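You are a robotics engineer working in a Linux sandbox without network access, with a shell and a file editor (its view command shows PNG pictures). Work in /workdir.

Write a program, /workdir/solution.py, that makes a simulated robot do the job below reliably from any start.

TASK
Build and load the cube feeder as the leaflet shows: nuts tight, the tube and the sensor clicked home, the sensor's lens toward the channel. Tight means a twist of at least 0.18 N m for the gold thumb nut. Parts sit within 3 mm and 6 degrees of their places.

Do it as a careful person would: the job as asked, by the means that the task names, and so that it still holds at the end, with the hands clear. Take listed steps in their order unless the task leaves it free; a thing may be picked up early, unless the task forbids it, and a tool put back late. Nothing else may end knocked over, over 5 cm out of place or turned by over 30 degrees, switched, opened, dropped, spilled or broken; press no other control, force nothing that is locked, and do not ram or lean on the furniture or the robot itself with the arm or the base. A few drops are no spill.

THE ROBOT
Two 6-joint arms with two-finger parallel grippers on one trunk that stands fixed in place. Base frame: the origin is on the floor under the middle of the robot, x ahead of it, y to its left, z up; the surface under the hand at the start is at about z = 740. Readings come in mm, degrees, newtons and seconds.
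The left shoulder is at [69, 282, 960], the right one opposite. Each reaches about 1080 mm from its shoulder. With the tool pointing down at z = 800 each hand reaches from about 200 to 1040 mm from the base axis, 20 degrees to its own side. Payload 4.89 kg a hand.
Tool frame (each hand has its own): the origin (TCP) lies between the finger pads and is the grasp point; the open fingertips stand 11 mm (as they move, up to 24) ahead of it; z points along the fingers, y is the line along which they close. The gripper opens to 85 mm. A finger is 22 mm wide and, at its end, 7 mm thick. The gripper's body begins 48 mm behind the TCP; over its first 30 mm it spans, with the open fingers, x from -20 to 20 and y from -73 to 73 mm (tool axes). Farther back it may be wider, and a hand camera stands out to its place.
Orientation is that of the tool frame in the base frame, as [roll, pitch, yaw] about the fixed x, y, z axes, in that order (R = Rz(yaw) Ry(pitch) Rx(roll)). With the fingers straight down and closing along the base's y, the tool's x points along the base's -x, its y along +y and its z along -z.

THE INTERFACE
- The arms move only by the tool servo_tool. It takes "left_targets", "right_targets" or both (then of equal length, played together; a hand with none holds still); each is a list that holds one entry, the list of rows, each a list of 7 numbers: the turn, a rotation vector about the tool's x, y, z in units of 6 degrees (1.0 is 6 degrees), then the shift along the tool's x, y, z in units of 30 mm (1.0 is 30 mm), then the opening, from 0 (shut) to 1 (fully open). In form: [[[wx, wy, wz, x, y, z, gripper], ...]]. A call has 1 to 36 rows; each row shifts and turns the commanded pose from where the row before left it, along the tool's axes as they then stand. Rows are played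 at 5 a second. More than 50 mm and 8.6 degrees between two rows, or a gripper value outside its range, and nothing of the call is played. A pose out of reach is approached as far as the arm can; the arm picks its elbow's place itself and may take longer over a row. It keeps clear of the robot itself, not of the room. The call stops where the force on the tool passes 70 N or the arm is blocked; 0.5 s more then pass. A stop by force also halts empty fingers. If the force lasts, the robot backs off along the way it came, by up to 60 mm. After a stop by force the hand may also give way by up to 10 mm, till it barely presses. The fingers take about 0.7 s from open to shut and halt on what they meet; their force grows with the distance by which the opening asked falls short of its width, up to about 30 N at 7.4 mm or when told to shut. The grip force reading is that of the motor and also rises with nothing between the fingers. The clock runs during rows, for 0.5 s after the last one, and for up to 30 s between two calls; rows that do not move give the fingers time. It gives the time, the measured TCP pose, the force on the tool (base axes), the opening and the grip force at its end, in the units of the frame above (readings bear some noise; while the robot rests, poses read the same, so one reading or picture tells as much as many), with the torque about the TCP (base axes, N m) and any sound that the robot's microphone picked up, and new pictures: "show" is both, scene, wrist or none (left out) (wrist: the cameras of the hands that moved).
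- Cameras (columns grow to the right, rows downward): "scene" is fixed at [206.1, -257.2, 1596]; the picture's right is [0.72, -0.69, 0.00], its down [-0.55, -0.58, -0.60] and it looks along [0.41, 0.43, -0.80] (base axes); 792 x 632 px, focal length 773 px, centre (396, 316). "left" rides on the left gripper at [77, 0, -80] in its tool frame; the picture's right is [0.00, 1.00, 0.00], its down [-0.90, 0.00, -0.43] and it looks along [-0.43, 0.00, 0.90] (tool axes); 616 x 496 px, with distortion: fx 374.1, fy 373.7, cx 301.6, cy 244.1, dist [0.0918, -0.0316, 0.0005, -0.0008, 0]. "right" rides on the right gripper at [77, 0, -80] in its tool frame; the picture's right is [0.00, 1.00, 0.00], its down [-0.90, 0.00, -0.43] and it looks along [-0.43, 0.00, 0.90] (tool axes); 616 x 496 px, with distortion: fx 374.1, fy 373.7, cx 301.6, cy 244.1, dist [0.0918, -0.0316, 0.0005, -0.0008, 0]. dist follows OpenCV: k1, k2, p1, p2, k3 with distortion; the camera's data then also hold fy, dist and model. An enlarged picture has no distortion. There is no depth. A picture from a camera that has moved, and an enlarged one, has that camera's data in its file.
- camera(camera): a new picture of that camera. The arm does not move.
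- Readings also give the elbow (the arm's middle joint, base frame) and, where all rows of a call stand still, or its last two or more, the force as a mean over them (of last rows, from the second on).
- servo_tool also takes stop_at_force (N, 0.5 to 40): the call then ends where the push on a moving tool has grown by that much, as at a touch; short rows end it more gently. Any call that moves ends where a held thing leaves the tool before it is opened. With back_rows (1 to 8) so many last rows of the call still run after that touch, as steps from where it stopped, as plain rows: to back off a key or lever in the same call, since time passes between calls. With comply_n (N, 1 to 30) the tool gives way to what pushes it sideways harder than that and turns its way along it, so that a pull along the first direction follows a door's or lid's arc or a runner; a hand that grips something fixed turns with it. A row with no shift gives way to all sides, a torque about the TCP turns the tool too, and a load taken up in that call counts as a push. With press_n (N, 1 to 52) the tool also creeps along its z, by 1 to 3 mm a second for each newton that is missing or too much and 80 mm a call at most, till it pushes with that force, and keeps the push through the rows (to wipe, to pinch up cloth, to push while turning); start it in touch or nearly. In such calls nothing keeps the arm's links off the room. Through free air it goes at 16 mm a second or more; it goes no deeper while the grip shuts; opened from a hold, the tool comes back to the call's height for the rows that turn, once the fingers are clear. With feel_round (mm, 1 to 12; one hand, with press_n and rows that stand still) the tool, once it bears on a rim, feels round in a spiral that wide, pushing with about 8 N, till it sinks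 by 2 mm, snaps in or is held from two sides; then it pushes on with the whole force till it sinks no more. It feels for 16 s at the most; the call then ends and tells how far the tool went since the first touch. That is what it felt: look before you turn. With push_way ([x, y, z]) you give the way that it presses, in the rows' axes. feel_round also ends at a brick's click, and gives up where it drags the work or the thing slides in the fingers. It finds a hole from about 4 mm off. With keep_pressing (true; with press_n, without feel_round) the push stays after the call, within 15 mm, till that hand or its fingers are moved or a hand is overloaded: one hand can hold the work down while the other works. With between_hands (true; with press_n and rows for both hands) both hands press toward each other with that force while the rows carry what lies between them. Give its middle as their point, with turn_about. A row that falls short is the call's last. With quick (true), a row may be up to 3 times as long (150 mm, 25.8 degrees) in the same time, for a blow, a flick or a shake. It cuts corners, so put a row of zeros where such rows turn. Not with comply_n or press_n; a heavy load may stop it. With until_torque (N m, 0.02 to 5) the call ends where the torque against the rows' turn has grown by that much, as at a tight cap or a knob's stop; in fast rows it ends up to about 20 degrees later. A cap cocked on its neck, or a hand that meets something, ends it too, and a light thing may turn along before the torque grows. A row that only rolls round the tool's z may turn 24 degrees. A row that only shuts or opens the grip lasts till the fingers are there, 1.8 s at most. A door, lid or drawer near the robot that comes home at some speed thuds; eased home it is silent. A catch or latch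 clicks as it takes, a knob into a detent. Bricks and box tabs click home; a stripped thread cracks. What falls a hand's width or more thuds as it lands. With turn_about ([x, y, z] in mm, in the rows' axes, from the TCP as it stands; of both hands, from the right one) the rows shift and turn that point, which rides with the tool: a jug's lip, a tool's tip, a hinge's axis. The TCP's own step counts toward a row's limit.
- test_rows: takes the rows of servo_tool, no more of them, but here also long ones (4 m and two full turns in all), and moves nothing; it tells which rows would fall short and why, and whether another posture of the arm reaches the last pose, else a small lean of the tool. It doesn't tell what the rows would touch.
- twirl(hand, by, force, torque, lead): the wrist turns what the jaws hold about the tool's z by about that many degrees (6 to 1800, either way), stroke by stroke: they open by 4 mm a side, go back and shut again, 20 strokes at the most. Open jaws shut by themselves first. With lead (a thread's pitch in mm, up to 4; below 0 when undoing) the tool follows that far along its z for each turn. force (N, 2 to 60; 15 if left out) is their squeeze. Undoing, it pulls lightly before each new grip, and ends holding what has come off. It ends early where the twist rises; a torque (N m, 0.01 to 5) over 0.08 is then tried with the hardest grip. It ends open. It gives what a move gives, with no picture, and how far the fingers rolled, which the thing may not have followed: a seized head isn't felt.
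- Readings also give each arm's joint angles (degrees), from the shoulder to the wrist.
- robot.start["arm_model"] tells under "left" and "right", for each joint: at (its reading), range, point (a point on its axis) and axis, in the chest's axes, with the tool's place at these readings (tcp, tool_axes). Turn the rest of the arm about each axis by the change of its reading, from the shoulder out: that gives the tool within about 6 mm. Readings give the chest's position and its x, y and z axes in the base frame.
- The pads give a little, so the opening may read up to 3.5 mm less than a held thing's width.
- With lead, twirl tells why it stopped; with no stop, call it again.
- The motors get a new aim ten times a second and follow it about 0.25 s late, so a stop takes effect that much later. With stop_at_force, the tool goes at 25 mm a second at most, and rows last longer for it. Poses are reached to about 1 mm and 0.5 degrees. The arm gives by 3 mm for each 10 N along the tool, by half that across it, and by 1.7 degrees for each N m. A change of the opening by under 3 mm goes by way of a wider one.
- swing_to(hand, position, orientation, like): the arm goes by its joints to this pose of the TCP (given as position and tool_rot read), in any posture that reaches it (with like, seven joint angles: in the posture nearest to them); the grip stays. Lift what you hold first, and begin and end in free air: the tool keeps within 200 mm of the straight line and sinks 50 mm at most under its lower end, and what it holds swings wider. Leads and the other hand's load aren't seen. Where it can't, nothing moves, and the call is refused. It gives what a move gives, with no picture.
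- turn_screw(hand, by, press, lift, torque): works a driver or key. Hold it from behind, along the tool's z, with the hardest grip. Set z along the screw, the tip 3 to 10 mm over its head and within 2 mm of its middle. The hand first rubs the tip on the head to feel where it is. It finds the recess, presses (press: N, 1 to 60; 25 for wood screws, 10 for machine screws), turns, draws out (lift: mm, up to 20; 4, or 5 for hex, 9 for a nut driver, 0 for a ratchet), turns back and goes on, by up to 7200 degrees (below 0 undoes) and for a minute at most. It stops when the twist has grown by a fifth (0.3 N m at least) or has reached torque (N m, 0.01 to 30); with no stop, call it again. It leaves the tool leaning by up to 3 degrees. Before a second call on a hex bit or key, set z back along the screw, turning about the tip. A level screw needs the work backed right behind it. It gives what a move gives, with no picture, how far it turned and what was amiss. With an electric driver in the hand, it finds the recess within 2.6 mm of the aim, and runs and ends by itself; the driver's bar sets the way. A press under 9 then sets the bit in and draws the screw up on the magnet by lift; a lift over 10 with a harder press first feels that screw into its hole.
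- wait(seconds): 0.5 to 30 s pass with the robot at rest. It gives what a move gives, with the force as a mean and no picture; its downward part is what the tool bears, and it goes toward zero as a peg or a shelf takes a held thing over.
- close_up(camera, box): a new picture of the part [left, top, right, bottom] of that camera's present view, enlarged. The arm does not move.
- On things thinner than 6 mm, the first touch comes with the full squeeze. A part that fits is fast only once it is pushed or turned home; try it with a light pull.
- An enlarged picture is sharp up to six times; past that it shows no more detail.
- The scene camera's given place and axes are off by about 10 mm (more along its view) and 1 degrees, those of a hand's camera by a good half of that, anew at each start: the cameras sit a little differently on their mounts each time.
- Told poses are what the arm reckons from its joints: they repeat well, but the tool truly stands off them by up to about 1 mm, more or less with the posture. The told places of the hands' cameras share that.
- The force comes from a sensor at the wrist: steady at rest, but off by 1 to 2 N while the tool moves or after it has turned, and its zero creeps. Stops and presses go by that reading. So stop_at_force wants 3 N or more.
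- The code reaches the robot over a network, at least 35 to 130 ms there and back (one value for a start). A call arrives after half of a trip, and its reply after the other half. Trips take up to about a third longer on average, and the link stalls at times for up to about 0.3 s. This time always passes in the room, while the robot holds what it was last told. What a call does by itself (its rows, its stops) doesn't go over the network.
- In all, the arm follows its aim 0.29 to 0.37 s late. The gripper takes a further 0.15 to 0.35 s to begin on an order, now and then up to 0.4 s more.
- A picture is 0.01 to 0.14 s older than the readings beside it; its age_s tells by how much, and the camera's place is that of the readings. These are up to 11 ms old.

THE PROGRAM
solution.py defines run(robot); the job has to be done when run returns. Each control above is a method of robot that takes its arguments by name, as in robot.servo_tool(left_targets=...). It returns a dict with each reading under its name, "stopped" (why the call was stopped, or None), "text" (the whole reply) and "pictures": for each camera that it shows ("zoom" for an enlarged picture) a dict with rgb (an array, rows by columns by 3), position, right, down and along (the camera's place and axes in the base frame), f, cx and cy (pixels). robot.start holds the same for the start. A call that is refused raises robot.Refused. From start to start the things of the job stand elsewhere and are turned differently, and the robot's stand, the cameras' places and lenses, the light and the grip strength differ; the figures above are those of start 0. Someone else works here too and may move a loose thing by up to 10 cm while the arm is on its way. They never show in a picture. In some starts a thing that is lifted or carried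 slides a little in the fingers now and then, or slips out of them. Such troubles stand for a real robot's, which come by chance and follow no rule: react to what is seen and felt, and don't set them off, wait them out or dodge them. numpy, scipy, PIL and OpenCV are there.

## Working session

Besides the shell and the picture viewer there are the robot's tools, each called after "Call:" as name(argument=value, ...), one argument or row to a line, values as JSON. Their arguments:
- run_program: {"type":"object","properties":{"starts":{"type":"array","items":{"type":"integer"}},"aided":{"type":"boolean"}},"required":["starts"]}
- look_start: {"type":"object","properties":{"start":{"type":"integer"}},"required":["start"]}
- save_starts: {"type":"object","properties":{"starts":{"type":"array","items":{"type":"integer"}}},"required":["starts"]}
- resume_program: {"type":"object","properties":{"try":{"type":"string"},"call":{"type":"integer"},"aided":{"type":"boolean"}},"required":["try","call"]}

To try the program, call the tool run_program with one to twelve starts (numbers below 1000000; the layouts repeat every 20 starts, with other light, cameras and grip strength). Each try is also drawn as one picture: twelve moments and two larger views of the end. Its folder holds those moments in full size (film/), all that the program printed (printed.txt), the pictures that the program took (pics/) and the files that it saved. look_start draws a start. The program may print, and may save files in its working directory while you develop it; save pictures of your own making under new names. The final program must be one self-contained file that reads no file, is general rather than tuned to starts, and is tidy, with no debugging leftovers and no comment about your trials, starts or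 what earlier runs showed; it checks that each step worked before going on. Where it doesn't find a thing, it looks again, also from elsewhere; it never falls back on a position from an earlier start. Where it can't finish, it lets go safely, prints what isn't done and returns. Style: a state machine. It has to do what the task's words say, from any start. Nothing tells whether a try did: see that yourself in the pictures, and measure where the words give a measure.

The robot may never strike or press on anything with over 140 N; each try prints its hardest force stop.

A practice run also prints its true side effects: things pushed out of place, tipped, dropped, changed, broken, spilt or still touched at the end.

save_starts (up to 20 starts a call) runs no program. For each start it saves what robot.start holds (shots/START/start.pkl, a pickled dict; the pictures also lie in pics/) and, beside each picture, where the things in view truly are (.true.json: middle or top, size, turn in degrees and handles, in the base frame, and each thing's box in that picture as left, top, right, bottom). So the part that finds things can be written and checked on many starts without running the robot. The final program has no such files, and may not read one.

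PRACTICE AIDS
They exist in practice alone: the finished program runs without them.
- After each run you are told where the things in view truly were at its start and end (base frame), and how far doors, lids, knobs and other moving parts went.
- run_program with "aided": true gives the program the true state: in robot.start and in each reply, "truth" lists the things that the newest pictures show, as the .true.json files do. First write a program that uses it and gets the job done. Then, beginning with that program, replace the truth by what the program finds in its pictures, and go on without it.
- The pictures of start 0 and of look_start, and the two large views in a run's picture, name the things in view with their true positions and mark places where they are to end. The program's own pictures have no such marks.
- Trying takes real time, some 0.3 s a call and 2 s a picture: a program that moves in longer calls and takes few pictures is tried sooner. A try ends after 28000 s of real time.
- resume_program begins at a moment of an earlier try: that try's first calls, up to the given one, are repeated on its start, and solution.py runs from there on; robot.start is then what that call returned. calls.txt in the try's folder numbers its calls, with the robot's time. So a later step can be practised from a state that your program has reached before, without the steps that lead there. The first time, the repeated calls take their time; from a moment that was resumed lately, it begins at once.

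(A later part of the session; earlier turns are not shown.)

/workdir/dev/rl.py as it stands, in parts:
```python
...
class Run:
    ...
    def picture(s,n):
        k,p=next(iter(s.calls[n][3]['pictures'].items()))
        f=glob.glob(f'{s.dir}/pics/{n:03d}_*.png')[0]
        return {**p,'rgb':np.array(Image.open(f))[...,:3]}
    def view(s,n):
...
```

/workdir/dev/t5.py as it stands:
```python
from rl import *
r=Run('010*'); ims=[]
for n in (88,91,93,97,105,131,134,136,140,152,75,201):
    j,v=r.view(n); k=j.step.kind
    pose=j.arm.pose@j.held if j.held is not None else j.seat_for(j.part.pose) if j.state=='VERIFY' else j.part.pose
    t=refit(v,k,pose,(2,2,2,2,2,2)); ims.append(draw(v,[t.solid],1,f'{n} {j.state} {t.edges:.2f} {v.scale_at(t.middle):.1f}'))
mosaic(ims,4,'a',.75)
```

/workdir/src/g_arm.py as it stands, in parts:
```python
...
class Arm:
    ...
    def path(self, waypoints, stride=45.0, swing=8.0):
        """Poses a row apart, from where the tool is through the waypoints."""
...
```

```bash
cd /workdir && sed -n '/== SEARCH/,$p' runs/010_start0/trace.txt | cut -c1-230 | sed 's/joints allow a turn about the tool.s z of//' | head -230
```

```text
== SEARCH @59 pusher
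== PLAN @59 pusher
   plan left pitch 0 twist 120 120 opening 42 cost 1.3066204449528 True
== APPROACH @59 pusher
  #60 servo r n13  t111 p[480.6, -480.4, 1060.1] r[-179.8, 0.2, -179.6] f[0.3, 0.2, 0.0] tz0.01 w85.2 g0 right : [200.0, -140.0]
  #61 servo l n15  t114 p[555.7, 281.5, 853.1] r[179.8, 0.0, 131.5] f[-2.6, 0.5, -1.2] tz0.10 w42.4 g0 left : [120.0, -220.0]
   forget pusher 0.0
   seen pusher [572.7 245.7 765.5] yaw -165.4 lean 0.0 e0.79 c0.96 1.0
== SEARCH @63 pusher
== PLAN @63 pusher
   plan left pitch 0 twist 120 120 opening 42 cost 1.2740601131835565 True
== APPROACH @63 pusher
  #64 servo l n5  t121 p[595.4, 252.2, 853.6] r[-179.8, 0.3, 134.9] f[-2.5, 0.3, -1.2] tz0.09 w42.4 g0 left : [130.0, -210.0]
== GRASP @65 pusher
   track pusher [573.  245.5 765.5] yaw -165.1 lean 0.0 e0.85 c0.95 [ 0.34 -0.19  0.  ]
  #67 servo l n3  t122 p[595.1, 250.7, 837.0] r[179.8, -0.1, 134.9] f[-2.5, 0.8, -1.0] tz0.10 w42.4 g0 left : [130.0, -210.0]
  #68 servo l n9 {'stop_at_force': 6} t125 p[595.7, 251.3, 798.7] r[-179.7, -0.2, 134.9] f[0.3, -0.2, 0.1] tz0.01 w42.4 g0 left : [130.0, -210.0]
   track pusher [572.8 245.1 765.5] yaw -165.5 lean 0.0 e0.77 c0.97 [-0.23 -0.34  0.  ]
  #70 servo l n1  t127 p[595.7, 251.3, 798.8] r[-179.7, -0.2, 134.9] f[0.4, -0.3, 0.1] tz0.01 w17.6 g30 left : [130.0, -210.0]
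   held pusher [572.9 245.3 765. ] yaw -164.8 lean 1.4 e0.89 c0.99 [-0.57 -0.52  0.5 ] [ 0.1 -1.4 -0.7]
  #72 servo l n5  t129 p[595.6, 251.3, 823.6] r[-179.7, -0.2, 134.9] f[0.3, -0.2, -0.7] tz-0.01 w17.6 g30 left : [130.0, -210.0]
== CARRY @72 pusher
   held pusher [572.8 245.1 789.7] yaw -164.8 lean 1.0 e0.81 c0.98 [-0.01 -0.11  0.16] [0.  0.4 0. ]
  #74 servo l n17  t133 p[695.8, 235.0, 858.0] r[-179.9, -0.9, -150.5] f[3.4, -1.1, 1.8] tz-0.16 w17.6 g30 left : [210.0, -140.0]
== ALIGN @74 pusher
   held pusher [695.9 211.4 820.8] yaw -88.8 lean 0.4 e0.87 c0.97 [-0.66 -0.15  3.36] [ 0.  -0.1 -1.4]
   base feeder [695.4 159.5 772.8] yaw -90.0 lean 0.0 e0.93 c0.60 [0.07 0.07 0.12]
  #77 servo l n3  t135 p[696.7, 234.4, 850.2] r[-179.8, -1.3, -151.5] f[3.3, -0.7, 1.7] tz-0.16 w17.6 g30 left : [200.0, -140.0]
   settle [ 0.67 -0.16 -0.07] 0.23
  #78 servo l n3  t136 p[696.0, 235.1, 850.0] r[-179.8, -1.3, -151.5] f[3.3, -1.2, 1.9] tz-0.16 w17.6 g30 left : [200.0, -140.0]
   settle [-0.03  0.54 -0.27] 0.23
  #79 servo l n3  t137 p[695.1, 234.2, 850.7] r[-179.8, -1.3, -152.0] f[3.1, -0.9, 1.3] tz-0.16 w17.6 g30 left : [200.0, -140.0]
   settle [-0.93 -0.36  0.43] 0.28
  #80 servo l n3  t139 p[696.6, 234.2, 850.7] r[-179.8, -1.3, -151.5] f[3.0, -0.8, 1.2] tz-0.16 w17.6 g30 left : [200.0, -140.0]
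   settle [ 0.57 -0.36  0.43] 0.23
== INSERT @80 pusher
  #81 servo l n22 {'stop_at_force': 5.0} t144 p[696.4, 234.3, 820.2] r[-179.8, -1.3, -151.5] f[-0.2, -0.4, 2.9] tz0.02 w17.6 g30 left : [200.0, -140.0]
   height -0.56 [ 0.29  0.48 -0.56]
== RELEASE @81 pusher
  #82 servo l n1  t145 p[696.1, 234.2, 818.6] r[-179.8, -1.3, -152.0] f[0.1, -0.4, 0.6] tz0.00 w29.2 g0 left : [200.0, -140.0]
  #83 servo l n6  t147 p[696.9, 234.9, 873.9] r[-179.8, -1.2, -152.0] f[0.1, -0.1, 0.0] tz0.00 w29.2 g0 left : [200.0, -140.0]
== VERIFY @83 pusher
   base feeder [695.6 159.3 772.7] yaw -90.0 lean 0.0 e0.90 c0.90 [ 0.2  -0.16 -0.13]
   verify pusher [695.7 210.5 783.1] yaw -90.4 lean 0.3 e0.88 c0.98 [ 0.22  0.22 -0.39] [ 0.2 -0.2 -0.4]
done: pusher in the channel
== NEXT_STEP @85 sensor
== SEARCH @85 sensor
== PLAN @85 sensor
   plan left pitch 0 twist 90 90 opening 46 cost 0.1745888644521296 True
== APPROACH @85 sensor
  #86 servo l n13  t151 p[678.6, 437.8, 841.6] r[-179.7, -0.1, 142.5] f[-2.4, 1.0, -1.7] tz0.15 w46.4 g0 left : [120.0, -220.0]
== GRASP @87 sensor
   track sensor [678.4 437.7 762.8] yaw -126.9 lean 0.0 e0.65 c0.88 [ 0.04 -0.88  0.  ]
  #89 servo l n3  t153 p[679.4, 436.8, 825.6] r[179.8, -0.1, 143.0] f[-2.4, 0.4, -1.5] tz0.14 w46.4 g0 left : [120.0, -220.0]
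  #90 servo l n9 {'stop_at_force': 6} t155 p[679.9, 437.2, 787.6] r[-179.7, -0.1, 143.1] f[0.2, 0.3, -0.3] tz0.01 w46.4 g0 left : [120.0, -220.0]
   track sensor [678.5 437.6 762.8] yaw -127.1 lean 0.0 e0.79 c0.80 [ 0.06 -0.1   0.  ]
  #92 servo l n1  t158 p[679.9, 437.1, 787.7] r[-179.7, -0.1, 143.0] f[0.2, 0.5, -0.1] tz0.00 w22.0 g30 left : [120.0, -220.0]
   held sensor [679.2 437.3 761.5] yaw -127.3 lean 2.1 e0.74 c0.85 [ 0.08 -0.22  1.36] [-0.   2.1  0.2]
  #94 servo l n5  t160 p[679.3, 436.9, 812.2] r[-179.7, -0.1, 143.0] f[-0.3, 0.0, -0.6] tz-0.02 w22.0 g30 left : [120.0, -220.0]
== CARRY @94 sensor
   held sensor [678.3 437.3 786.4] yaw -127.2 lean 2.0 e0.72 c0.81 [ 0.29  0.03 -0.44] [-0.  -0.1 -0.2]
  #96 servo l n18  t164 p[743.4, 85.1, 824.4] r[-179.5, 2.0, -179.9] f[1.7, -0.4, 0.7] tz-0.08 w22.0 g30 left : [190.0, -150.0]
== ALIGN @96 sensor
   held sensor [743.9  84.6 798.4] yaw -90.1 lean 1.1 e0.80 c0.82 [-0.91 -0.12  0.2 ] [-0. -1.  0.]
   base feeder [695.2 159.2 773. ] yaw -90.0 lean 0.0 e0.83 c0.00 [-0.37 -0.14  0.33]
  #99 servo l n4  t166 p[742.0, 85.0, 814.8] r[-179.9, 0.9, -179.4] f[1.6, -0.5, 0.6] tz-0.08 w22.0 g30 left : [190.0, -150.0]
   settle [-0.16  0.24  0.67] 0.43
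== INSERT @99 sensor
  #100 servo l n13 {'stop_at_force': 5.0} t169 p[743.0, 84.7, 798.4] r[-179.9, 0.7, -179.9] f[2.9, -1.0, 1.5] tz0.01 w22.0 g30 left : [190.0, -160.0] | heard: snap
   height -0.73 [-0.13  0.65 -0.73]
== CLICK @100 sensor
  #101 servo l n6 {'press_n': 20.0} t171 p[743.2, 84.4, 797.7] r[-179.8, 0.9, -179.9] f[-2.7, 0.2, 19.7] tz0.04 w22.0 g30 left : [190.0, -160.0]
   click True -1.43
== RELEASE @101 sensor
  #102 servo l n1  t173 p[743.4, 84.4, 797.7] r[-179.8, 0.7, -179.9] f[0.1, -0.3, 0.1] tz0.01 w34.0 g0 left : [190.0, -160.0]
  #103 servo l n6  t175 p[741.5, 84.8, 843.0] r[-179.5, 1.0, -179.9] f[-0.2, -0.3, -0.2] tz0.01 w34.0 g0 left : [190.0, -160.0]
== VERIFY @103 sensor
   base feeder [695.2 159.1 773.2] yaw -89.9 lean 0.0 e0.84 c0.00 [ 0.02 -0.05  0.18]
   verify sensor [742.7  84.2 772. ] yaw -89.9 lean 1.0 e0.78 c0.84 [ 0.01  0.21 -1.36] [-1.   0.2  0.1]
done: sensor clicked into its socket
== NEXT_STEP @105 bridge
== SEARCH @105 bridge
== PLAN @105 bridge
   plan left pitch 0 twist 270 90 opening 68 cost 0.26081968794238736 True
== APPROACH @105 bridge
  #106 servo l n14  t180 p[774.9, 337.7, 829.7] r[-179.9, -0.1, 118.5] f[-2.6, 0.4, -1.6] tz0.13 w68.0 g0 left : [110.0, -240.0]
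== GRASP @107 bridge
   track bridge [774.6 336.6 751.8] yaw 28.7 lean 0.0 e0.84 c0.99 [-0.19 -1.01  0.  ]
  #109 servo l n3  t181 p[774.6, 336.5, 811.8] r[-179.9, -0.1, 118.5] f[-2.3, 1.4, -1.5] tz0.13 w68.0 g0 left : [110.0, -240.0]
  #110 servo l n9 {'stop_at_force': 6} t184 p[774.9, 336.5, 774.2] r[-180.0, 0.0, 119.1] f[-0.1, -0.2, 0.2] tz0.00 w68.0 g0 left : [110.0, -240.0]
   track bridge [774.2 336.8 751.8] yaw 28.7 lean 0.0 e0.85 c0.97 [-0.38  0.19  0.  ]
  #112 servo l n1  t186 p[774.9, 336.6, 774.3] r[-179.9, -0.1, 119.1] f[-0.1, -0.4, -0.1] tz-0.02 w44.4 g29 left : [110.0, -240.0]
   held bridge [774.6 336.7 751.6] yaw 28.8 lean 0.0 e0.86 c0.95 [-0.26 -0.19  0.23] [-0.  -0.  -0.1]
  #114 servo l n5  t188 p[774.9, 336.7, 799.5] r[-179.9, -0.1, 119.1] f[-0.1, -0.1, -1.4] tz-0.02 w44.4 g30 left : [110.0, -240.0]
== CARRY @114 bridge
   held bridge [774.6 336.7 776.7] yaw 28.8 lean 0.0 e0.89 c0.97 [-0.03 -0.05  0.08] [ 0. -0.  0.]
  #116 servo l n15  t192 p[694.9, 159.3, 854.2] r[-179.8, 0.1, -179.8] f[2.7, -1.0, 0.4] tz-0.13 w44.4 g30 left : [180.0, -160.0]
== ALIGN @116 bridge
   held bridge [694.9 159.1 831.4] yaw 90.0 lean 0.1 e0.91 c0.97 [-0.1   0.13  0.  ] [-0.1  0.1 -0.1]
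   base feeder [695.1 159.5 773. ] yaw -90.0 lean 0.0 e0.93 c0.85 [-0.13  0.36 -0.2 ]
  #119 servo l n4  t193 p[694.6, 160.1, 843.1] r[-179.8, 0.1, -179.8] f[2.4, -1.1, 0.6] tz-0.12 w44.4 g29 left : [180.0, -160.0]
   settle [-0.53  0.46  0.18] 0.11
  #120 servo l n3  t195 p[695.4, 159.2, 843.0] r[-179.8, 0.1, -179.8] f[2.6, -1.1, 0.9] tz-0.13 w44.4 g30 left : [180.0, -160.0]
   settle [ 0.27 -0.44  0.08] 0.11
  #121 servo l n3  t196 p[695.4, 159.2, 843.0] r[-179.8, 0.1, -179.8] f[2.4, -1.2, 0.9] tz-0.13 w44.4 g30 left : [180.0, -160.0]
   settle [ 0.27 -0.44  0.08] 0.11
  #122 servo l n3  t197 p[695.3, 160.7, 842.6] r[179.8, -0.2, -179.8] f[2.5, -1.1, 0.7] tz-0.12 w44.4 g30 left : [180.0, -160.0]
   settle [ 0.17  1.06 -0.32] 0.42
== INSERT @122 bridge
  #123 servo l n17 {'stop_at_force': 5.0} t202 p[695.2, 158.5, 819.3] r[-179.8, 0.0, -179.8] f[0.5, 0.0, 0.8] tz0.00 w44.4 g29 left : [180.0, -160.0] | stopped in row 17 (left hand): the fo
   height -0.62 [ 1.15  0.08 -0.62]
== RELEASE @123 bridge
  #124 servo l n1  t204 p[695.2, 158.4, 819.4] r[-179.8, 0.0, -179.8] f[0.2, 0.2, 0.1] tz0.00 w56.4 g0 left : [180.0, -160.0]
  #125 servo l n6  t206 p[695.1, 158.4, 874.8] r[-179.8, 0.0, -179.8] f[0.1, 0.2, -0.6] tz-0.02 w56.4 g0 left : [180.0, -160.0]
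== VERIFY @125 bridge
   base feeder [695.4 159.4 773.1] yaw -90.0 lean 0.0 e0.90 c0.84 [ 0.27 -0.05  0.14]
   verify bridge [695.  158.3 796.6] yaw 90.0 lean 0.2 e0.84 c0.99 [-1.09  0.36 -0.61] [ 0.  -0.2 -0. ]
done: bridge on the studs
== NEXT_STEP @127 nut
== SEARCH @127 nut
== PLAN @127 nut
   plan right pitch 0 twist 30 120 opening 50 cost 1.8365954356995797 True
== APPROACH @127 nut
  #128 servo l n16  t212 p[479.6, 479.7, 1059.6] r[-179.8, 0.0, -179.8] f[0.2, 0.0, 0.0] tz-0.01 w56.4 g0 left : [140.0, -200.0]
  #129 servo r n20  t216 p[501.2, 17.7, 824.4] r[-179.8, 0.1, -133.5] f[0.1, 0.2, -1.3] tz0.00 w50.0 g0 right : [190.0, -160.0]
== GRASP @130 nut
   track nut [499.6  16.8 748.3] yaw 3.0 lean 0.0 e0.67 c0.93 [-1.23 -0.45  0.  ]
  #132 servo r n5  t218 p[499.1, 17.0, 808.2] r[179.7, 0.0, -147.0] f[0.1, -0.2, -0.7] tz0.01 w50.0 g0 right : [170.0, -170.0]
  #133 servo r n9 {'stop_at_force': 6} t221 p[499.8, 16.2, 769.4] r[-179.8, 0.0, -147.0] f[-0.2, -0.2, -0.4] tz0.01 w50.0 g0 right : [170.0, -170.0]
   track nut [499.1  16.8 748.3] yaw 4.6 lean 0.0 e0.63 c0.94 [-0.44  0.02  0.  ]
  #135 servo r n1  t222 p[499.9, 16.2, 769.6] r[-179.8, 0.1, -147.0] f[0.0, -0.1, -0.1] tz0.00 w25.2 g30 right : [170.0, -170.0]
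   held nut [499.1  16.1 748.6] yaw 5.0 lean 1.0 e0.54 c0.94 [ 0.5   0.37 -0.27] [ 0.   1.  -0.4]
  #137 servo r n5  t224 p[499.8, 16.2, 794.1] r[-179.8, 0.1, -147.0] f[-0.3, 0.2, -1.5] tz-0.01 w25.2 g30 right : [170.0, -170.0]
== CARRY @137 nut
   held nut [499.1  16.1 773. ] yaw 5.3 lean 1.8 e0.58 c0.94 [ 0.08 -0.04  0.09] [ 0.   0.8 -0.4]
  #139 servo r n11  t227 p[639.2, 159.4, 848.5] r[-179.7, 1.7, -152.0] f[-0.2, 0.0, -0.9] tz0.00 w25.2 g30 right : [160.0, -180.0]
== ALIGN @139 nut
   held nut [639.4 159.6 827.2] yaw 0.9 lean 1.5 e0.64 c0.86 [-0.54 -0.21  0.21] [ 0.  -1.6 -0.5]
   base feeder [694.4 160.2 772.2] yaw -89.8 lean 0.0 e0.91 c0.00 [-0.96  0.74 -0.89]
  #142 servo r n4  t229 p[638.9, 159.9, 837.4] r[-179.9, 0.5, -152.0] f[-0.3, 0.1, -0.4] tz0.01 w25.2 g30 right : [160.0, -180.0]
   settle [ 0.19 -0.06  0.22] 0.25
== INSERT @142 nut
  #143 servo r n12 {'stop_at_force': 5.0} t231 p[638.4, 159.7, 828.8] r[-179.9, 0.4, -152.0] f[-0.3, -0.2, 0.1] tz-0.01 w25.2 g29 right : [160.0, -180.0] | stopped in row 8 (right hand): th
   height 6.62 [ 0.21 -0.25  6.62]
== TIGHTEN @143 nut
  #144 servo r n15  t235 p[639.0, 160.4, 828.4] r[-179.5, 0.3, 87.8] f[3.2, 3.2, 2.0] tz0.04 w25.2 g30 right : [40.0, -300.0]
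  #145 servo r n1  t236 p[638.5, 160.0, 828.3] r[-179.5, 0.3, 87.8] f[0.4, 0.6, 3.4] tz0.02 w33.2 g0 right : [40.0, -300.0]
  #146 servo r n3  t237 p[638.3, 160.0, 828.3] r[179.8, 0.3, 87.8] f[0.2, 0.4, 3.4] tz0.00 w33.2 g0 right : [40.0, -300.0]
   settle [-0.11  0.08  0.09] 0.36
  #147 twirl r n0 {'by': 1800, 'lead': 1, 'torque': 0.3} t301 p[639.0, 159.7, 826.7] r[-179.3, 0.3, 67.9] f[0.3, 0.5, 3.2] tz0.00 w38.0 g0 fingers rolled: 920.0 | strokes: 6
  #148 twirl r n0 {'by': 1800, 'lead': 1, 'torque': 0.3} t364 p[639.2, 160.3, 824.8] r[-179.3, -0.5, 68.1] f[0.2, 0.1, 3.5] tz0.01 w38.0 g0 fingers rolled: 900.0 | strokes: 6
  #149 twirl r n0 {'by': 1800, 'lead': 1, 'torque': 0.3} t410 p[639.1, 159.7, 823.6] r[179.3, -0.2, -131.5] f[0.2, -0.4, -0.5] tz-0.01 w38.0 g0 fingers rolled: 252.0 | strokes: 5 | stopped: the twist at the wrist rose to the torqu
== RELEASE @149 nut
  #150 servo r n6  t412 p[639.6, 159.2, 878.9] r[179.3, -0.2, -131.5] f[0.1, -0.3, -1.3] tz-0.02 w33.2 g0 right : [180.0, -160.0]
== VERIFY @150 nut
   base feeder [694.6 160.  772.1] yaw -89.9 lean 0.0 e0.95 c0.79 [ 0.22 -0.15 -0.14]
   verify nut [638.3 159.4 801.8] yaw -89.4 lean 0.3 e0.64 c0.82 [ 0.49 -0.31  1.09] [0.3 0.1 0.4]
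done: first nut tight
== NEXT_STEP @152 nut
== SEARCH @152 nut
== PLAN @152 nut
   plan left pitch 0 twist 0 90 opening 50 cost 2.1723545594378058 True
== APPROACH @152 nut
  #153 servo r n22  t420 p[482.0, -480.0, 1059.1] r[179.9, -0.1, -179.7] f[0.0, 0.3, 0.6] tz-0.01 w33.2 g0 right : [200.0, -140.0]
  #154 servo l n18  t424 p[808.7, 219.8, 825.0] r[179.9, 0.1, 175.2] f[0.0, -0.1, -0.1] tz0.00 w50.4 g0 left : [170.0, -170.0]
== GRASP @155 nut
   track nut [807.8 217.9 748.3] yaw 0.5 lean 0.0 e0.32 c0.95 [-0.14 -1.07  0.  ]
GRASP: the nut is no longer where it was
== RECOVER @156 nut
  #157 servo l n6  t427 p[808.4, 220.1, 880.3] r[179.9, 0.2, 175.2] f[-0.2, -0.3, -0.2] tz-0.01 w50.4 g0 left : [170.0, -170.0]
== SEARCH @157 nut
  #158 servo l n6  t429 p[795.9, 219.9, 993.3] r[180.0, -0.2, -179.9] f[0.5, -0.2, 0.5] tz-0.01 w85.2 g0 left : [180.0, -170.0]
   seen nut [807.8 218.  747.7] yaw 7.5 lean 0.0 e0.94 c0.85 1.0
== PLAN @160 nut
   plan left pitch 0 twist 0 90 opening 50 cost 2.1817592851423218 True
== APPROACH @160 nut
  #161 servo l n8  t434 p[807.9, 218.4, 823.4] r[-180.0, 0.1, -172.4] f[0.4, -0.2, 0.4] tz-0.02 w50.4 g0 left : [180.0, -160.0]
== GRASP @162 nut
   track nut [807.7 218.1 747.7] yaw 16.6 lean 0.0 e0.93 c0.95 [-0.12  0.11  0.  ]
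  #164 servo l n4  t436 p[807.5, 217.4, 807.5] r[-180.0, 0.0, -163.6] f[0.9, -0.3, 0.8] tz-0.04 w50.4 g0 left : [190.0, -150.0]
  #165 servo l n9 {'stop_at_force': 6} t439 p[807.8, 218.2, 768.9] r[179.9, 0.0, -163.1] f[-0.1, 0.2, 0.0] tz0.01 w50.4 g0 left : [190.0, -150.0]
   track nut [808.2 218.  747.7] yaw 11.8 lean 0.0 e0.57 c0.93 [ 0.49 -0.17  0.  ]
  #167 servo l n1  t441 p[807.9, 218.2, 769.2] r[179.9, 0.0, -163.1] f[0.1, 0.2, 0.5] tz0.01 w25.6 g30 left : [190.0, -150.0]
   held nut [807.5 217.8 748.6] yaw 7.3 lean 0.1 e0.94 c0.93 [ 0.73 -0.32 -0.95] [-0.   0.1  4.5]
  #169 servo l n5  t443 p[807.7, 218.4, 793.9] r[179.9, 0.0, -163.1] f[-0.3, 0.0, -1.1] tz-0.01 w25.6 g30 left : [190.0, -150.0]
== CARRY @169 nut
   held nut [808.4 218.3 772. ] yaw 8.0 lean 0.4 e0.67 c0.92 [-1.19 -0.01  1.39] [-0.   0.3 -0.7]
  #171 servo l n8  t445 p[749.2, 160.4, 848.9] r[-179.9, 0.3, -171.0] f[-0.2, 0.2, -0.5] tz0.01 w25.6 g30 left : [190.0, -150.0]
== ALIGN @171 nut
   held nut [750.  160.2 827.1] yaw 0.9 lean 0.1 e0.68 c0.70 [ 0.01  0.08 -0.09] [-0.  -0.1 -0.8]
   base feeder [695.2 159.2 772.9] yaw -90.0 lean 0.0 e0.89 c0.90 [ 0.59 -0.76  0.78]
  #174 servo l n4  t447 p[751.3, 159.6, 838.1] r[-179.9, 0.3, -171.0] f[-0.6, -0.5, -0.7] tz0.03 w25.6 g30 left : [190.0, -150.0]
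   settle [ 0.88  0.2  -0.22] 0.12
  #175 servo l n3  t448 p[750.3, 159.1, 839.2] r[-179.9, 0.3, -171.0] f[-0.3, -0.2, -1.0] tz0.01 w25.6 g30 left : [190.0, -150.0]
   settle [-0.12 -0.3   0.88] 0.12
  #176 servo l n3  t450 p[749.7, 159.5, 838.2] r[-179.9, 0.3, -171.0] f[-0.4, 0.0, -0.5] tz0.01 w25.6 g30 left : [190.0, -150.0]
   settle [-0.72  0.1  -0.12] 0.12
  #177 servo l n3  t451 p[751.1, 159.5, 837.9] r[179.4, 0.4, -171.0] f[-0.4, -0.2, -0.6] tz0.00 w25.6 g29 left : [190.0, -150.0]
   settle [ 0.68  0.1  -0.42] 0.59
== INSERT @177 nut
  #178 servo l n12 {'stop_at_force': 5.0} t453 p[750.8, 159.4, 828.4] r[-179.9, 0.3, -171.0] f[0.2, 0.1, 0.6] tz0.01 w25.6 g30 left : [190.0, -150.0] | stopped in row 9 (left hand): the for
   height 5.08 [0.06 0.39 5.08]
== TIGHTEN @178 nut
  #179 servo l n15  t457 p[751.1, 159.6, 828.0] r[-179.9, 0.5, 69.1] f[-2.6, -3.1, -4.7] tz0.25 w25.6 g30 left : [70.0, -270.0]
  #180 servo l n1  t459 p[751.1, 159.6, 828.0] r[-179.9, 0.4, 69.1] f[-4.4, 1.3, -2.6] tz0.22 w33.2 g0 left : [70.0, -270.0]
  #181 servo l n3  t460 p[751.1, 159.5, 828.0] r[-180.0, 0.0, 69.1] f[-4.3, 1.5, -2.7] tz0.21 w33.2 g0 left : [70.0, -270.0]
   settle [-0.13  0.24  0.69] 0.0
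  #182 twirl l n0 {'by': 1800, 'lead': 1, 'torque': 0.3} t524 p[750.9, 159.6, 825.9] r[179.2, -0.3, 19.4] f[-5.3, 1.3, -3.2] tz0.27 w38.4 g0 fingers rolled: 950.0 | strokes: 6
  #183 twirl l n0 {'by': 1800, 'lead': 1, 'torque': 0.3} t587 p[751.1, 159.5, 823.2] r[179.7, 0.0, 19.2] f[-5.6, 1.3, -3.6] tz0.26 w38.0 g0 fingers rolled: 900.0 | strokes: 6
  #184 twirl l n0 {'by': 1800, 'lead': 1, 'torque': 0.3} t649 p[750.8, 159.7, 822.0] r[-179.6, 1.2, 141.6] f[-2.2, 0.9, -1.4] tz0.10 w38.0 g0 fingers rolled: 458.0 | strokes: 7
  #185 twirl l n0 {'by': 1800, 'lead': 1, 'torque': 0.3} t662 p[750.8, 159.7, 822.0] r[-179.7, 1.2, 135.9] f[-2.3, 0.6, -1.4] tz0.12 w38.0 g0 fingers rolled: 0.0 | strokes: 2 | stopped: the twist at the wrist rose to the torque as
== RELEASE @185 nut
  #186 servo l n6  t664 p[749.9, 160.3, 877.3] r[-179.7, 1.1, 135.9] f[-2.3, 0.7, -1.6] tz0.11 w34.0 g0 left : [140.0, -210.0]
== VERIFY @186 nut
   base feeder [695.3 159.1 773.2] yaw -90.0 lean 0.0 e0.92 c0.87 [ 0.07 -0.09  0.29]
   verify nut [751.  159.2 801.8] yaw -89.7 lean 0.9 e0.62 c0.78 [-0.18 -0.36  0.  ] [-0.3  0.9  0.3]
done: second nut tight
== NEXT_STEP @188 tube
== SEARCH @188 tube
== PLAN @188 tube
   plan right pitch 0 twist 0 270 opening 58 cost 0.6628125122881933 True
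== APPROACH @188 tube
  #189 servo l n17  t670 p[478.8, 479.9, 1058.8] r[-179.9, 0.0, -179.8] f[-0.4, 0.4, -0.3] tz0.03 w34.0 g0 left : [140.0, -200.0]
  #190 servo r n14  t673 p[637.5, -248.1, 854.1] r[-179.7, 0.1, -136.3] f[0.2, -0.5, -0.1] tz0.00 w58.0 g0 right : [210.0, -130.0]
== GRASP @191 tube
   track tube [ 637.8 -248.4  771.8] yaw 43.8 lean 0.0 e0.88 c0.98 [-0.38 -0.54  0.  ]
  #193 servo r n3  t675 p[638.1, -248.8, 838.3] r[179.8, 0.1, -136.3] f[0.2, -0.7, -0.1] tz0.00 w58.0 g0 right : [210.0, -130.0]
  #194 servo r n9 {'stop_at_force': 6} t677 p[637.6, -248.2, 799.0] r[179.8, 0.1, -136.3] f[-0.1, 0.1, 0.0] tz-0.01 w58.0 g0 right : [210.0, -130.0]
   track tube [ 637.7 -248.9  771.8] yaw 44.3 lean 0.0 e0.66 c1.00 [-0.09 -0.49  0.  ]
  #196 servo r n1  t680 p[637.5, -248.4, 799.2] r[179.8, -0.2, -136.3] f[-0.4, 0.2, 0.0] tz-0.01 w34.4 g30 right : [210.0, -130.0]
```

```bash
cd /workdir/dev && python - <<'E'
s=open('rl.py').read()
s=s.replace("""        f=glob.glob(f'{s.dir}/pics/{n:03d}_*.png')[0]
""","""        files=sorted((f for f in glob.glob(s.dir+'/pics/*.png')),key=lambda f:int(os.path.basename(f).split('_')[0]))
        order=[m for m,c in s.calls.items() if c[3]['pictures']]
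        f=files[len(files)-len(order)+order.index(n)]
""")
open('rl.py','w').write(s)
E
rm -f ../pics/a.png; python t5.py; ls ../pics/a.png; sed -n '/^  #196/,$p' ../runs/010_start0/trace.txt | cut -c1-260 | sed 's/joints allow a turn about the tool.s z of//' | head -30
```

```text
../pics/a.png
  #196 servo r n1  t680 p[637.5, -248.4, 799.2] r[179.8, -0.2, -136.3] f[-0.4, 0.2, 0.0] tz-0.01 w34.4 g30 right : [210.0, -130.0]
   held tube [ 637.1 -248.7  770.8] yaw 44.3 lean 0.0 e1.00 c0.95 [ 0.27 -0.    0.97] [-0.  0.  0.]
  #198 servo r n5  t682 p[637.5, -248.2, 823.8] r[179.8, -0.2, -136.3] f[-0.5, 0.2, -0.9] tz-0.02 w34.4 g29 right : [210.0, -130.0]
== CARRY @198 tube
   held tube [ 637.1 -248.5  795.4] yaw 44.3 lean 0.0 e1.00 c0.95 [-0.03  0.04 -0.03] [ 0. -0.  0.]
  #200 servo r n17  t686 p[694.7, 158.4, 880.9] r[-179.9, -0.1, 179.6] f[-0.6, 0.2, 0.6] tz-0.01 w34.4 g29 right : [140.0, -200.0]
== ALIGN @200 tube
   held tube [694.2 158.4 852.8] yaw 0.3 lean 0.3 e0.99 c0.44 [ 0.01  0.07 -0.21] [ 0.  -0.1 -0.1]
   base bridge [694.2 159.3 796.1] yaw 90.1 lean 0.0 e0.86 c0.98 [-0.46  1.04 -1.16]
  #203 servo r n4  t688 p[694.6, 159.7, 869.7] r[179.8, -0.4, 179.1] f[0.0, 0.1, 1.1] tz0.00 w34.4 g29 right : [140.0, -210.0]
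   settle [-0.11  0.53  0.5 ] 0.29
  #204 servo r n3  t689 p[694.8, 158.8, 869.0] r[179.4, -0.1, 179.6] f[-0.3, 0.5, 1.0] tz-0.01 w34.4 g30 right : [140.0, -200.0]
   settle [ 0.09 -0.37 -0.2 ] 0.49
  #205 servo r n3  t690 p[695.1, 158.8, 869.5] r[-180.0, -0.2, 179.2] f[0.0, 0.5, 0.9] tz-0.01 w34.4 g30 right : [140.0, -210.0]
   settle [ 0.39 -0.37  0.3 ] 0.26
  #206 servo r n3  t691 p[694.3, 159.7, 869.1] r[-180.0, -0.2, 179.2] f[-0.1, 0.4, 0.8] tz-0.01 w34.4 g30 right : [140.0, -210.0]
   settle [-0.41  0.53 -0.1 ] 0.26
== INSERT @206 tube
  #207 servo r n13 {'stop_at_force': 5.0} t695 p[694.6, 158.9, 852.4] r[179.7, -0.2, 179.6] f[1.0, -0.1, -1.8] tz0.03 w34.4 g29 right : [140.0, -200.0] | heard: snap | stopped in row 13 (right hand): the force on the to
   height 0.2 [-0.18  0.06  0.2 ]
== CLICK @207 tube
  #208 servo r n6 {'press_n': 20.0} t697 p[694.6, 158.9, 852.4] r[179.7, -0.2, 179.6] f[-3.0, -3.1, 19.6] tz0.03 w34.4 g30 right : [140.0, -200.0]
   click True 0.2
== RELEASE @208 tube
  #209 servo r n1  t698 p[694.6, 158.8, 852.4] r[179.7, -0.2, 179.6] f[0.0, -0.2, 0.2] tz0.01 w46.0 g0 right : [140.0, -200.0]
  #210 servo r n6  t700 p[694.8, 158.9, 895.7] r[179.7, -0.2, 179.6] f[0.3, -0.2, -0.4] tz0.00 w46.0 g0 right : [140.0, -200.0]
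RELEASE: the move fell short
== RECOVER @210 tube
  #211 servo r n6  t702 p[694.8, 158.9, 950.7] r[179.7, -0.2, 179.6] f[0.1, 0.0, -0.5] tz0.00 w46.0 g0 right : [140.0, -200.0]
== SEARCH @211 tube
```

View /workdir/pics/a.png

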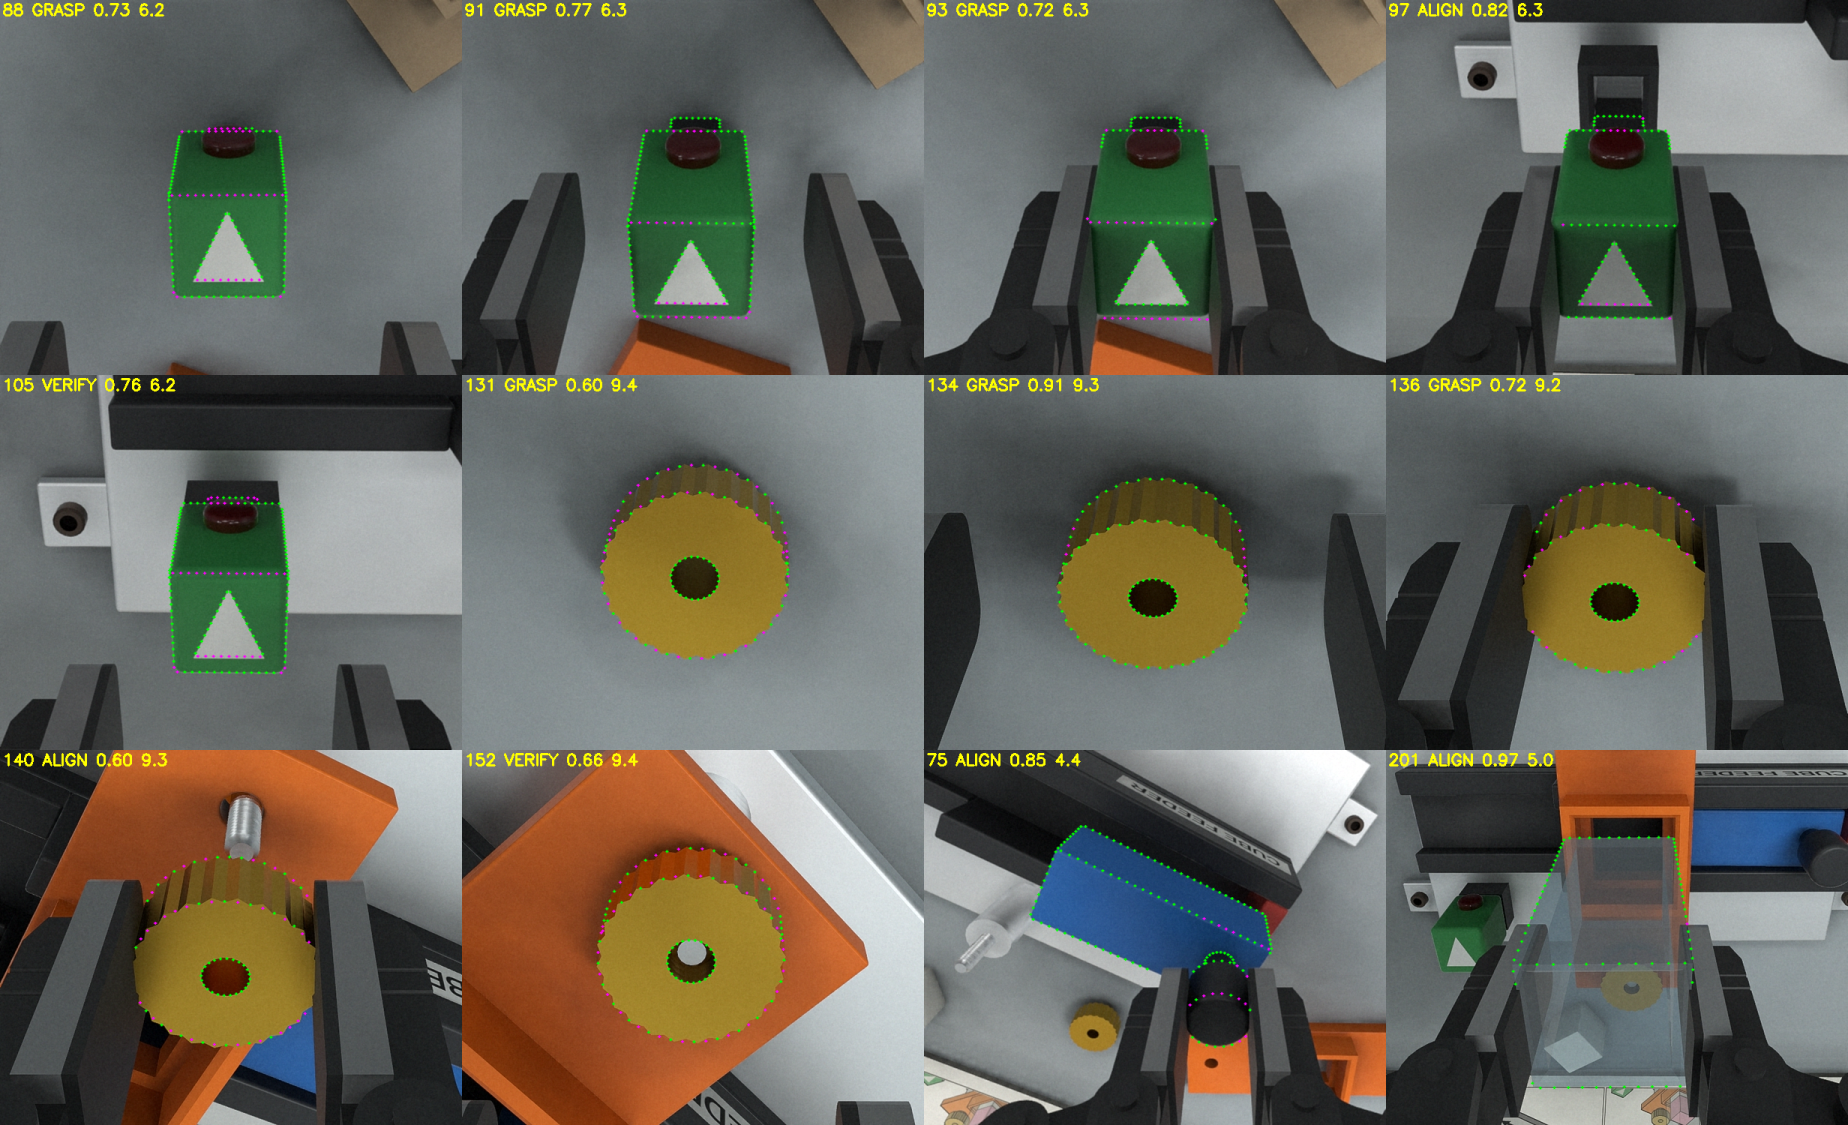

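```bash
cd /workdir/dev && cat pfit.py; cat u.py; grep -h -i -A8 '"sensor' ../shots/0/pics/*scene*.true.json | head -40
```

```text
from core import *
def pfit(make,par,views,rels,fixed=(),reaches=(10,6,4,3,3),vspread=(3,3,5,1,1,1),verbose=True,shared=None):
    """fits dims + per-view pose (object in camera). shared: fit just one object pose (spread) instead"""
    names=[k for k in par if k not in fixed]
    par=dict(par); rels=[r.copy() for r in rels]
    nv=1 if shared is not None else len(views)
    for reach in reaches:
        S=make(**par); D=[]
        for k in names:
            D.append(make(**{**par,k:par[k]+1e-4}))
        A=[];b=[];c=[]
        for i,(v,rel) in enumerate(zip(views,rels)):
            P,px,n=v.edge_points(S,rel); rows=v.rows
            if not len(rows): continue
            off,con=v.find_edges(px,n,reach)
            J=np.zeros((len(rows),len(names)+6*nv))
            for j,d in enumerate(D): J[:,j]=np.sum((v.pixels(apply(rel,d.rounded(rows,inverse(rel)[:3,3])))-px)*n,1)/1e-4
            for j in range(6): J[:,len(names)+6*(i%nv)+j]=np.sum((v.pixels(apply(rel@nudged(np.eye(4),.01*np.eye(6)[j]),P))-px)*n,1)/.01
            A.append(J);b.append(off);c.append(con)
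        A=np.vstack(A);b=np.concatenate(b);c=np.concatenate(c)
        pr=np.array([1.]*len(names)+[1/max(s,1e-4)**2 for s in (shared or vspread)]*nv)
        x=np.zeros(A.shape[1]); tr=np.clip((c-1.5)/5,0,1)
        for sc in np.geomspace(reach,max(.6,reach/4),6):
            w=tr/(1+((b-A@x)/sc)**2)**2
            x=np.linalg.solve(A.T*w@A+np.diag(pr),A.T@(w*b))
        for j,k in enumerate(names): par[k]+=x[j]
        rels=[r@nudged(np.eye(4),x[len(names)+6*(i%nv):][:6]) for i,r in enumerate(rels)]
    if verbose: print({k:round(float(v),2) for k,v in par.items()},'med',np.median(np.abs(b-A@x)[c>3]).round(2))
    return par,rels
def feeder(L=210,W=150,ph=10,cx0=-98.2,cx1=100,step=30,ci=13.75,co=23.75,fz=18,lz=25,hz=44,red=10,px=0,py=56,pd=18,pz=44.6,sz=64,sx=75,sy=47.8,so=21,sh=22,a0=42.5,a1=70,a2=87.5,ay=-48,aw=3,ah=9,ty=50,tw=9,tl=18,th=4,r1=1,r2=.6):
    s=Shape(5)
    s.prism(rectangle(-L/2,L/2,-W/2,W/2),0,ph,foot=False,rounding=r1)
    s.block(rectangle(cx0,cx1,-co,co),ph,fz).loop(rectangle(cx0,cx1,-co,co),ph,-1,walls=True)
    for a,b in((-co,-ci),(ci,co)):
        s.prism(rectangle(cx0,step,a,b),fz,hz,foot=False,rounding=r2).prism(rectangle(step,cx1,a,b),fz,lz,foot=False,rounding=r2)
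    s.prism(rectangle(cx0,cx0+red,-ci,ci),fz,hz,painted=True,rounding=r2)
    for y in(-py,py):
        s.prism(circle(pd,px,y),ph,pz,foot=False).prism(circle(6,px,y),pz,sz,foot=False)
    s.ring(square(so,sx,sy),square(12.6,sx,sy),ph,sh)
    s.loop(np.array([[a0,ay-aw],[a1,ay-aw],[a1,ay-ah],[a2,ay],[a1,ay+ah],[a1,ay+aw],[a0,ay+aw]]),ph)
    for y in(-ty,ty):
        for a,b in((-L/2-tl,-L/2),(L/2,L/2+tl)): s.prism(rectangle(a,b,y-tw,y+tw),0,th,foot=False,rounding=r1)
    return s
import inspect
def defaults(f): return {k:float(v.default) for k,v in inspect.signature(f).parameters.items()}
def snap(v,S,T,span=50,spread=(5,5,8,1.5,1.5,1.5)):
    rel=inverse(v.pose)@T
    d,m=v.best_slide(S,rel,span); z=apply(rel,S.middle)[2]
    rel=shift(*(d/v.focal*z),0)@rel
    n,sh=fit_edges([(v,S,lambda n:nudged(rel,n,S.middle))],spread,(8,6,4,3,2))
    return nudged(rel,n,S.middle),sh[0]
import pickle,numpy as np,glob,json,cv2
from PIL import Image
from scipy.spatial.transform import Rotation as Ro
np.set_printoptions(suppress=True,precision=3,linewidth=200)
def load(n,s='*'):
    return pickle.load(open(sorted(glob.glob(f'/workdir/runs/{n:03d}_start{s}/log.pkl'))[0],'rb'))
def mosaic(ims,cols,name,scale=1.):
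    h=max(i.shape[0] for i in ims);w=max(i.shape[1] for i in ims)
    rows=(len(ims)+cols-1)//cols
    M=np.zeros((rows*h,cols*w,3),np.uint8)
    for k,i in enumerate(ims):
        if i.ndim==2: i=np.dstack([i]*3)
        M[k//cols*h:k//cols*h+i.shape[0],k%cols*w:k%cols*w+i.shape[1]]=i
    if scale!=1: M=cv2.resize(M,None,fx=scale,fy=scale,interpolation=cv2.INTER_AREA if scale<1 else cv2.INTER_CUBIC)
    Image.fromarray(M).save('/workdir/pics/'+name+'.png')
{"time_s": 0.0, "things": [{"name": "blue pusher", "centre": [532.0, 277.0, 765.0], "size": [70.0, 25.0, 50.0], "yaw": -168.0, "tilt": 0, "foot_top_z": [740.0, 790.0], "box": [285, 294, 334, 354]}, {"name": "orange bridge", "centre": [774.0, 337.0, 751.0], "size": [50.0, 140.0, 22.0], "yaw": 29.0, "tilt": 0, "foot_top_z": [740.0, 762.0], "box": [361, 194, 460, 241]}, {"name": "purple cube", "centre": [716.0, -4.0, 752.0], "size": [25.0, 25.0, 25.0], "yaw": -70.0, "tilt": 0, "foot_top_z": [740.0, 765.0], "box": [550, 361, 578, 393]}, {"name": "white cube", "centre": [839.0, 123.0, 752.0], "size": [25.0, 25.0, 25.0], "yaw": 33.0, "tilt": 0, "foot_top_z": [740.0, 765.0], "box": [538, 256, 560, 284]}, {"name": "pink cube", "centre": [673.0, -59.0, 752.0], "size": [25.0, 25.0, 25.0], "yaw": 73.0, "tilt": 0, "foot_top_z": [740.0, 765.0], "box": [560, 409, 592, 442]}, {"name": "steel weight", "centre": [470.0, 130.0, 762.0], "size": [25.0, 25.0, 45.0], "yaw": 9.0, "tilt": 0, "foot_top_z": [740.0, 785.0], "box": [333, 408, 362, 444]}, {"name": "gold thumb nut", "centre": [807.0, 219.0, 747.0], "size": [26.0, 26.0, 15.0], "yaw": -107.0, "tilt": 0, "foot_top_z": [740.0, 755.0], "box": [474, 237, 493, 255]}, {"name": "gold thumb nut", "centre": [500.0, 17.0, 747.0], "size": [26.0, 26.0, 15.0], "yaw": 39.0, "tilt": 0, "foot_top_z":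 [740.0, 755.0], "box": [419, 463, 442, 487]}, {"name": "magazine tube", "centre": [638.0, -249.0, 771.0], "size": [34.0, 34.0, 62.0], "yaw": 133.0, "tilt": 0, "foot_top_z": [740.0, 802.0], "box": [672, 524, 727, 578]}, {"name": "green sensor", "centre": [679.0, 438.0, 762.0], "size": [22.0, 24.0, 44.0], "yaw": -127.0, "tilt": 0, "foot_top_z": [740.0, 784.0], "box": [307, 189, 326, 218]}, {"name": "sensor stand", "centre": [665.0, 505.0, 748.0], "size": [50.0, 50.0, 17.0], "yaw": -90.0, "tilt": 0, "foot_top_z": [740.0, 757.0], "box": [261, 179, 307, 213]}]}
```

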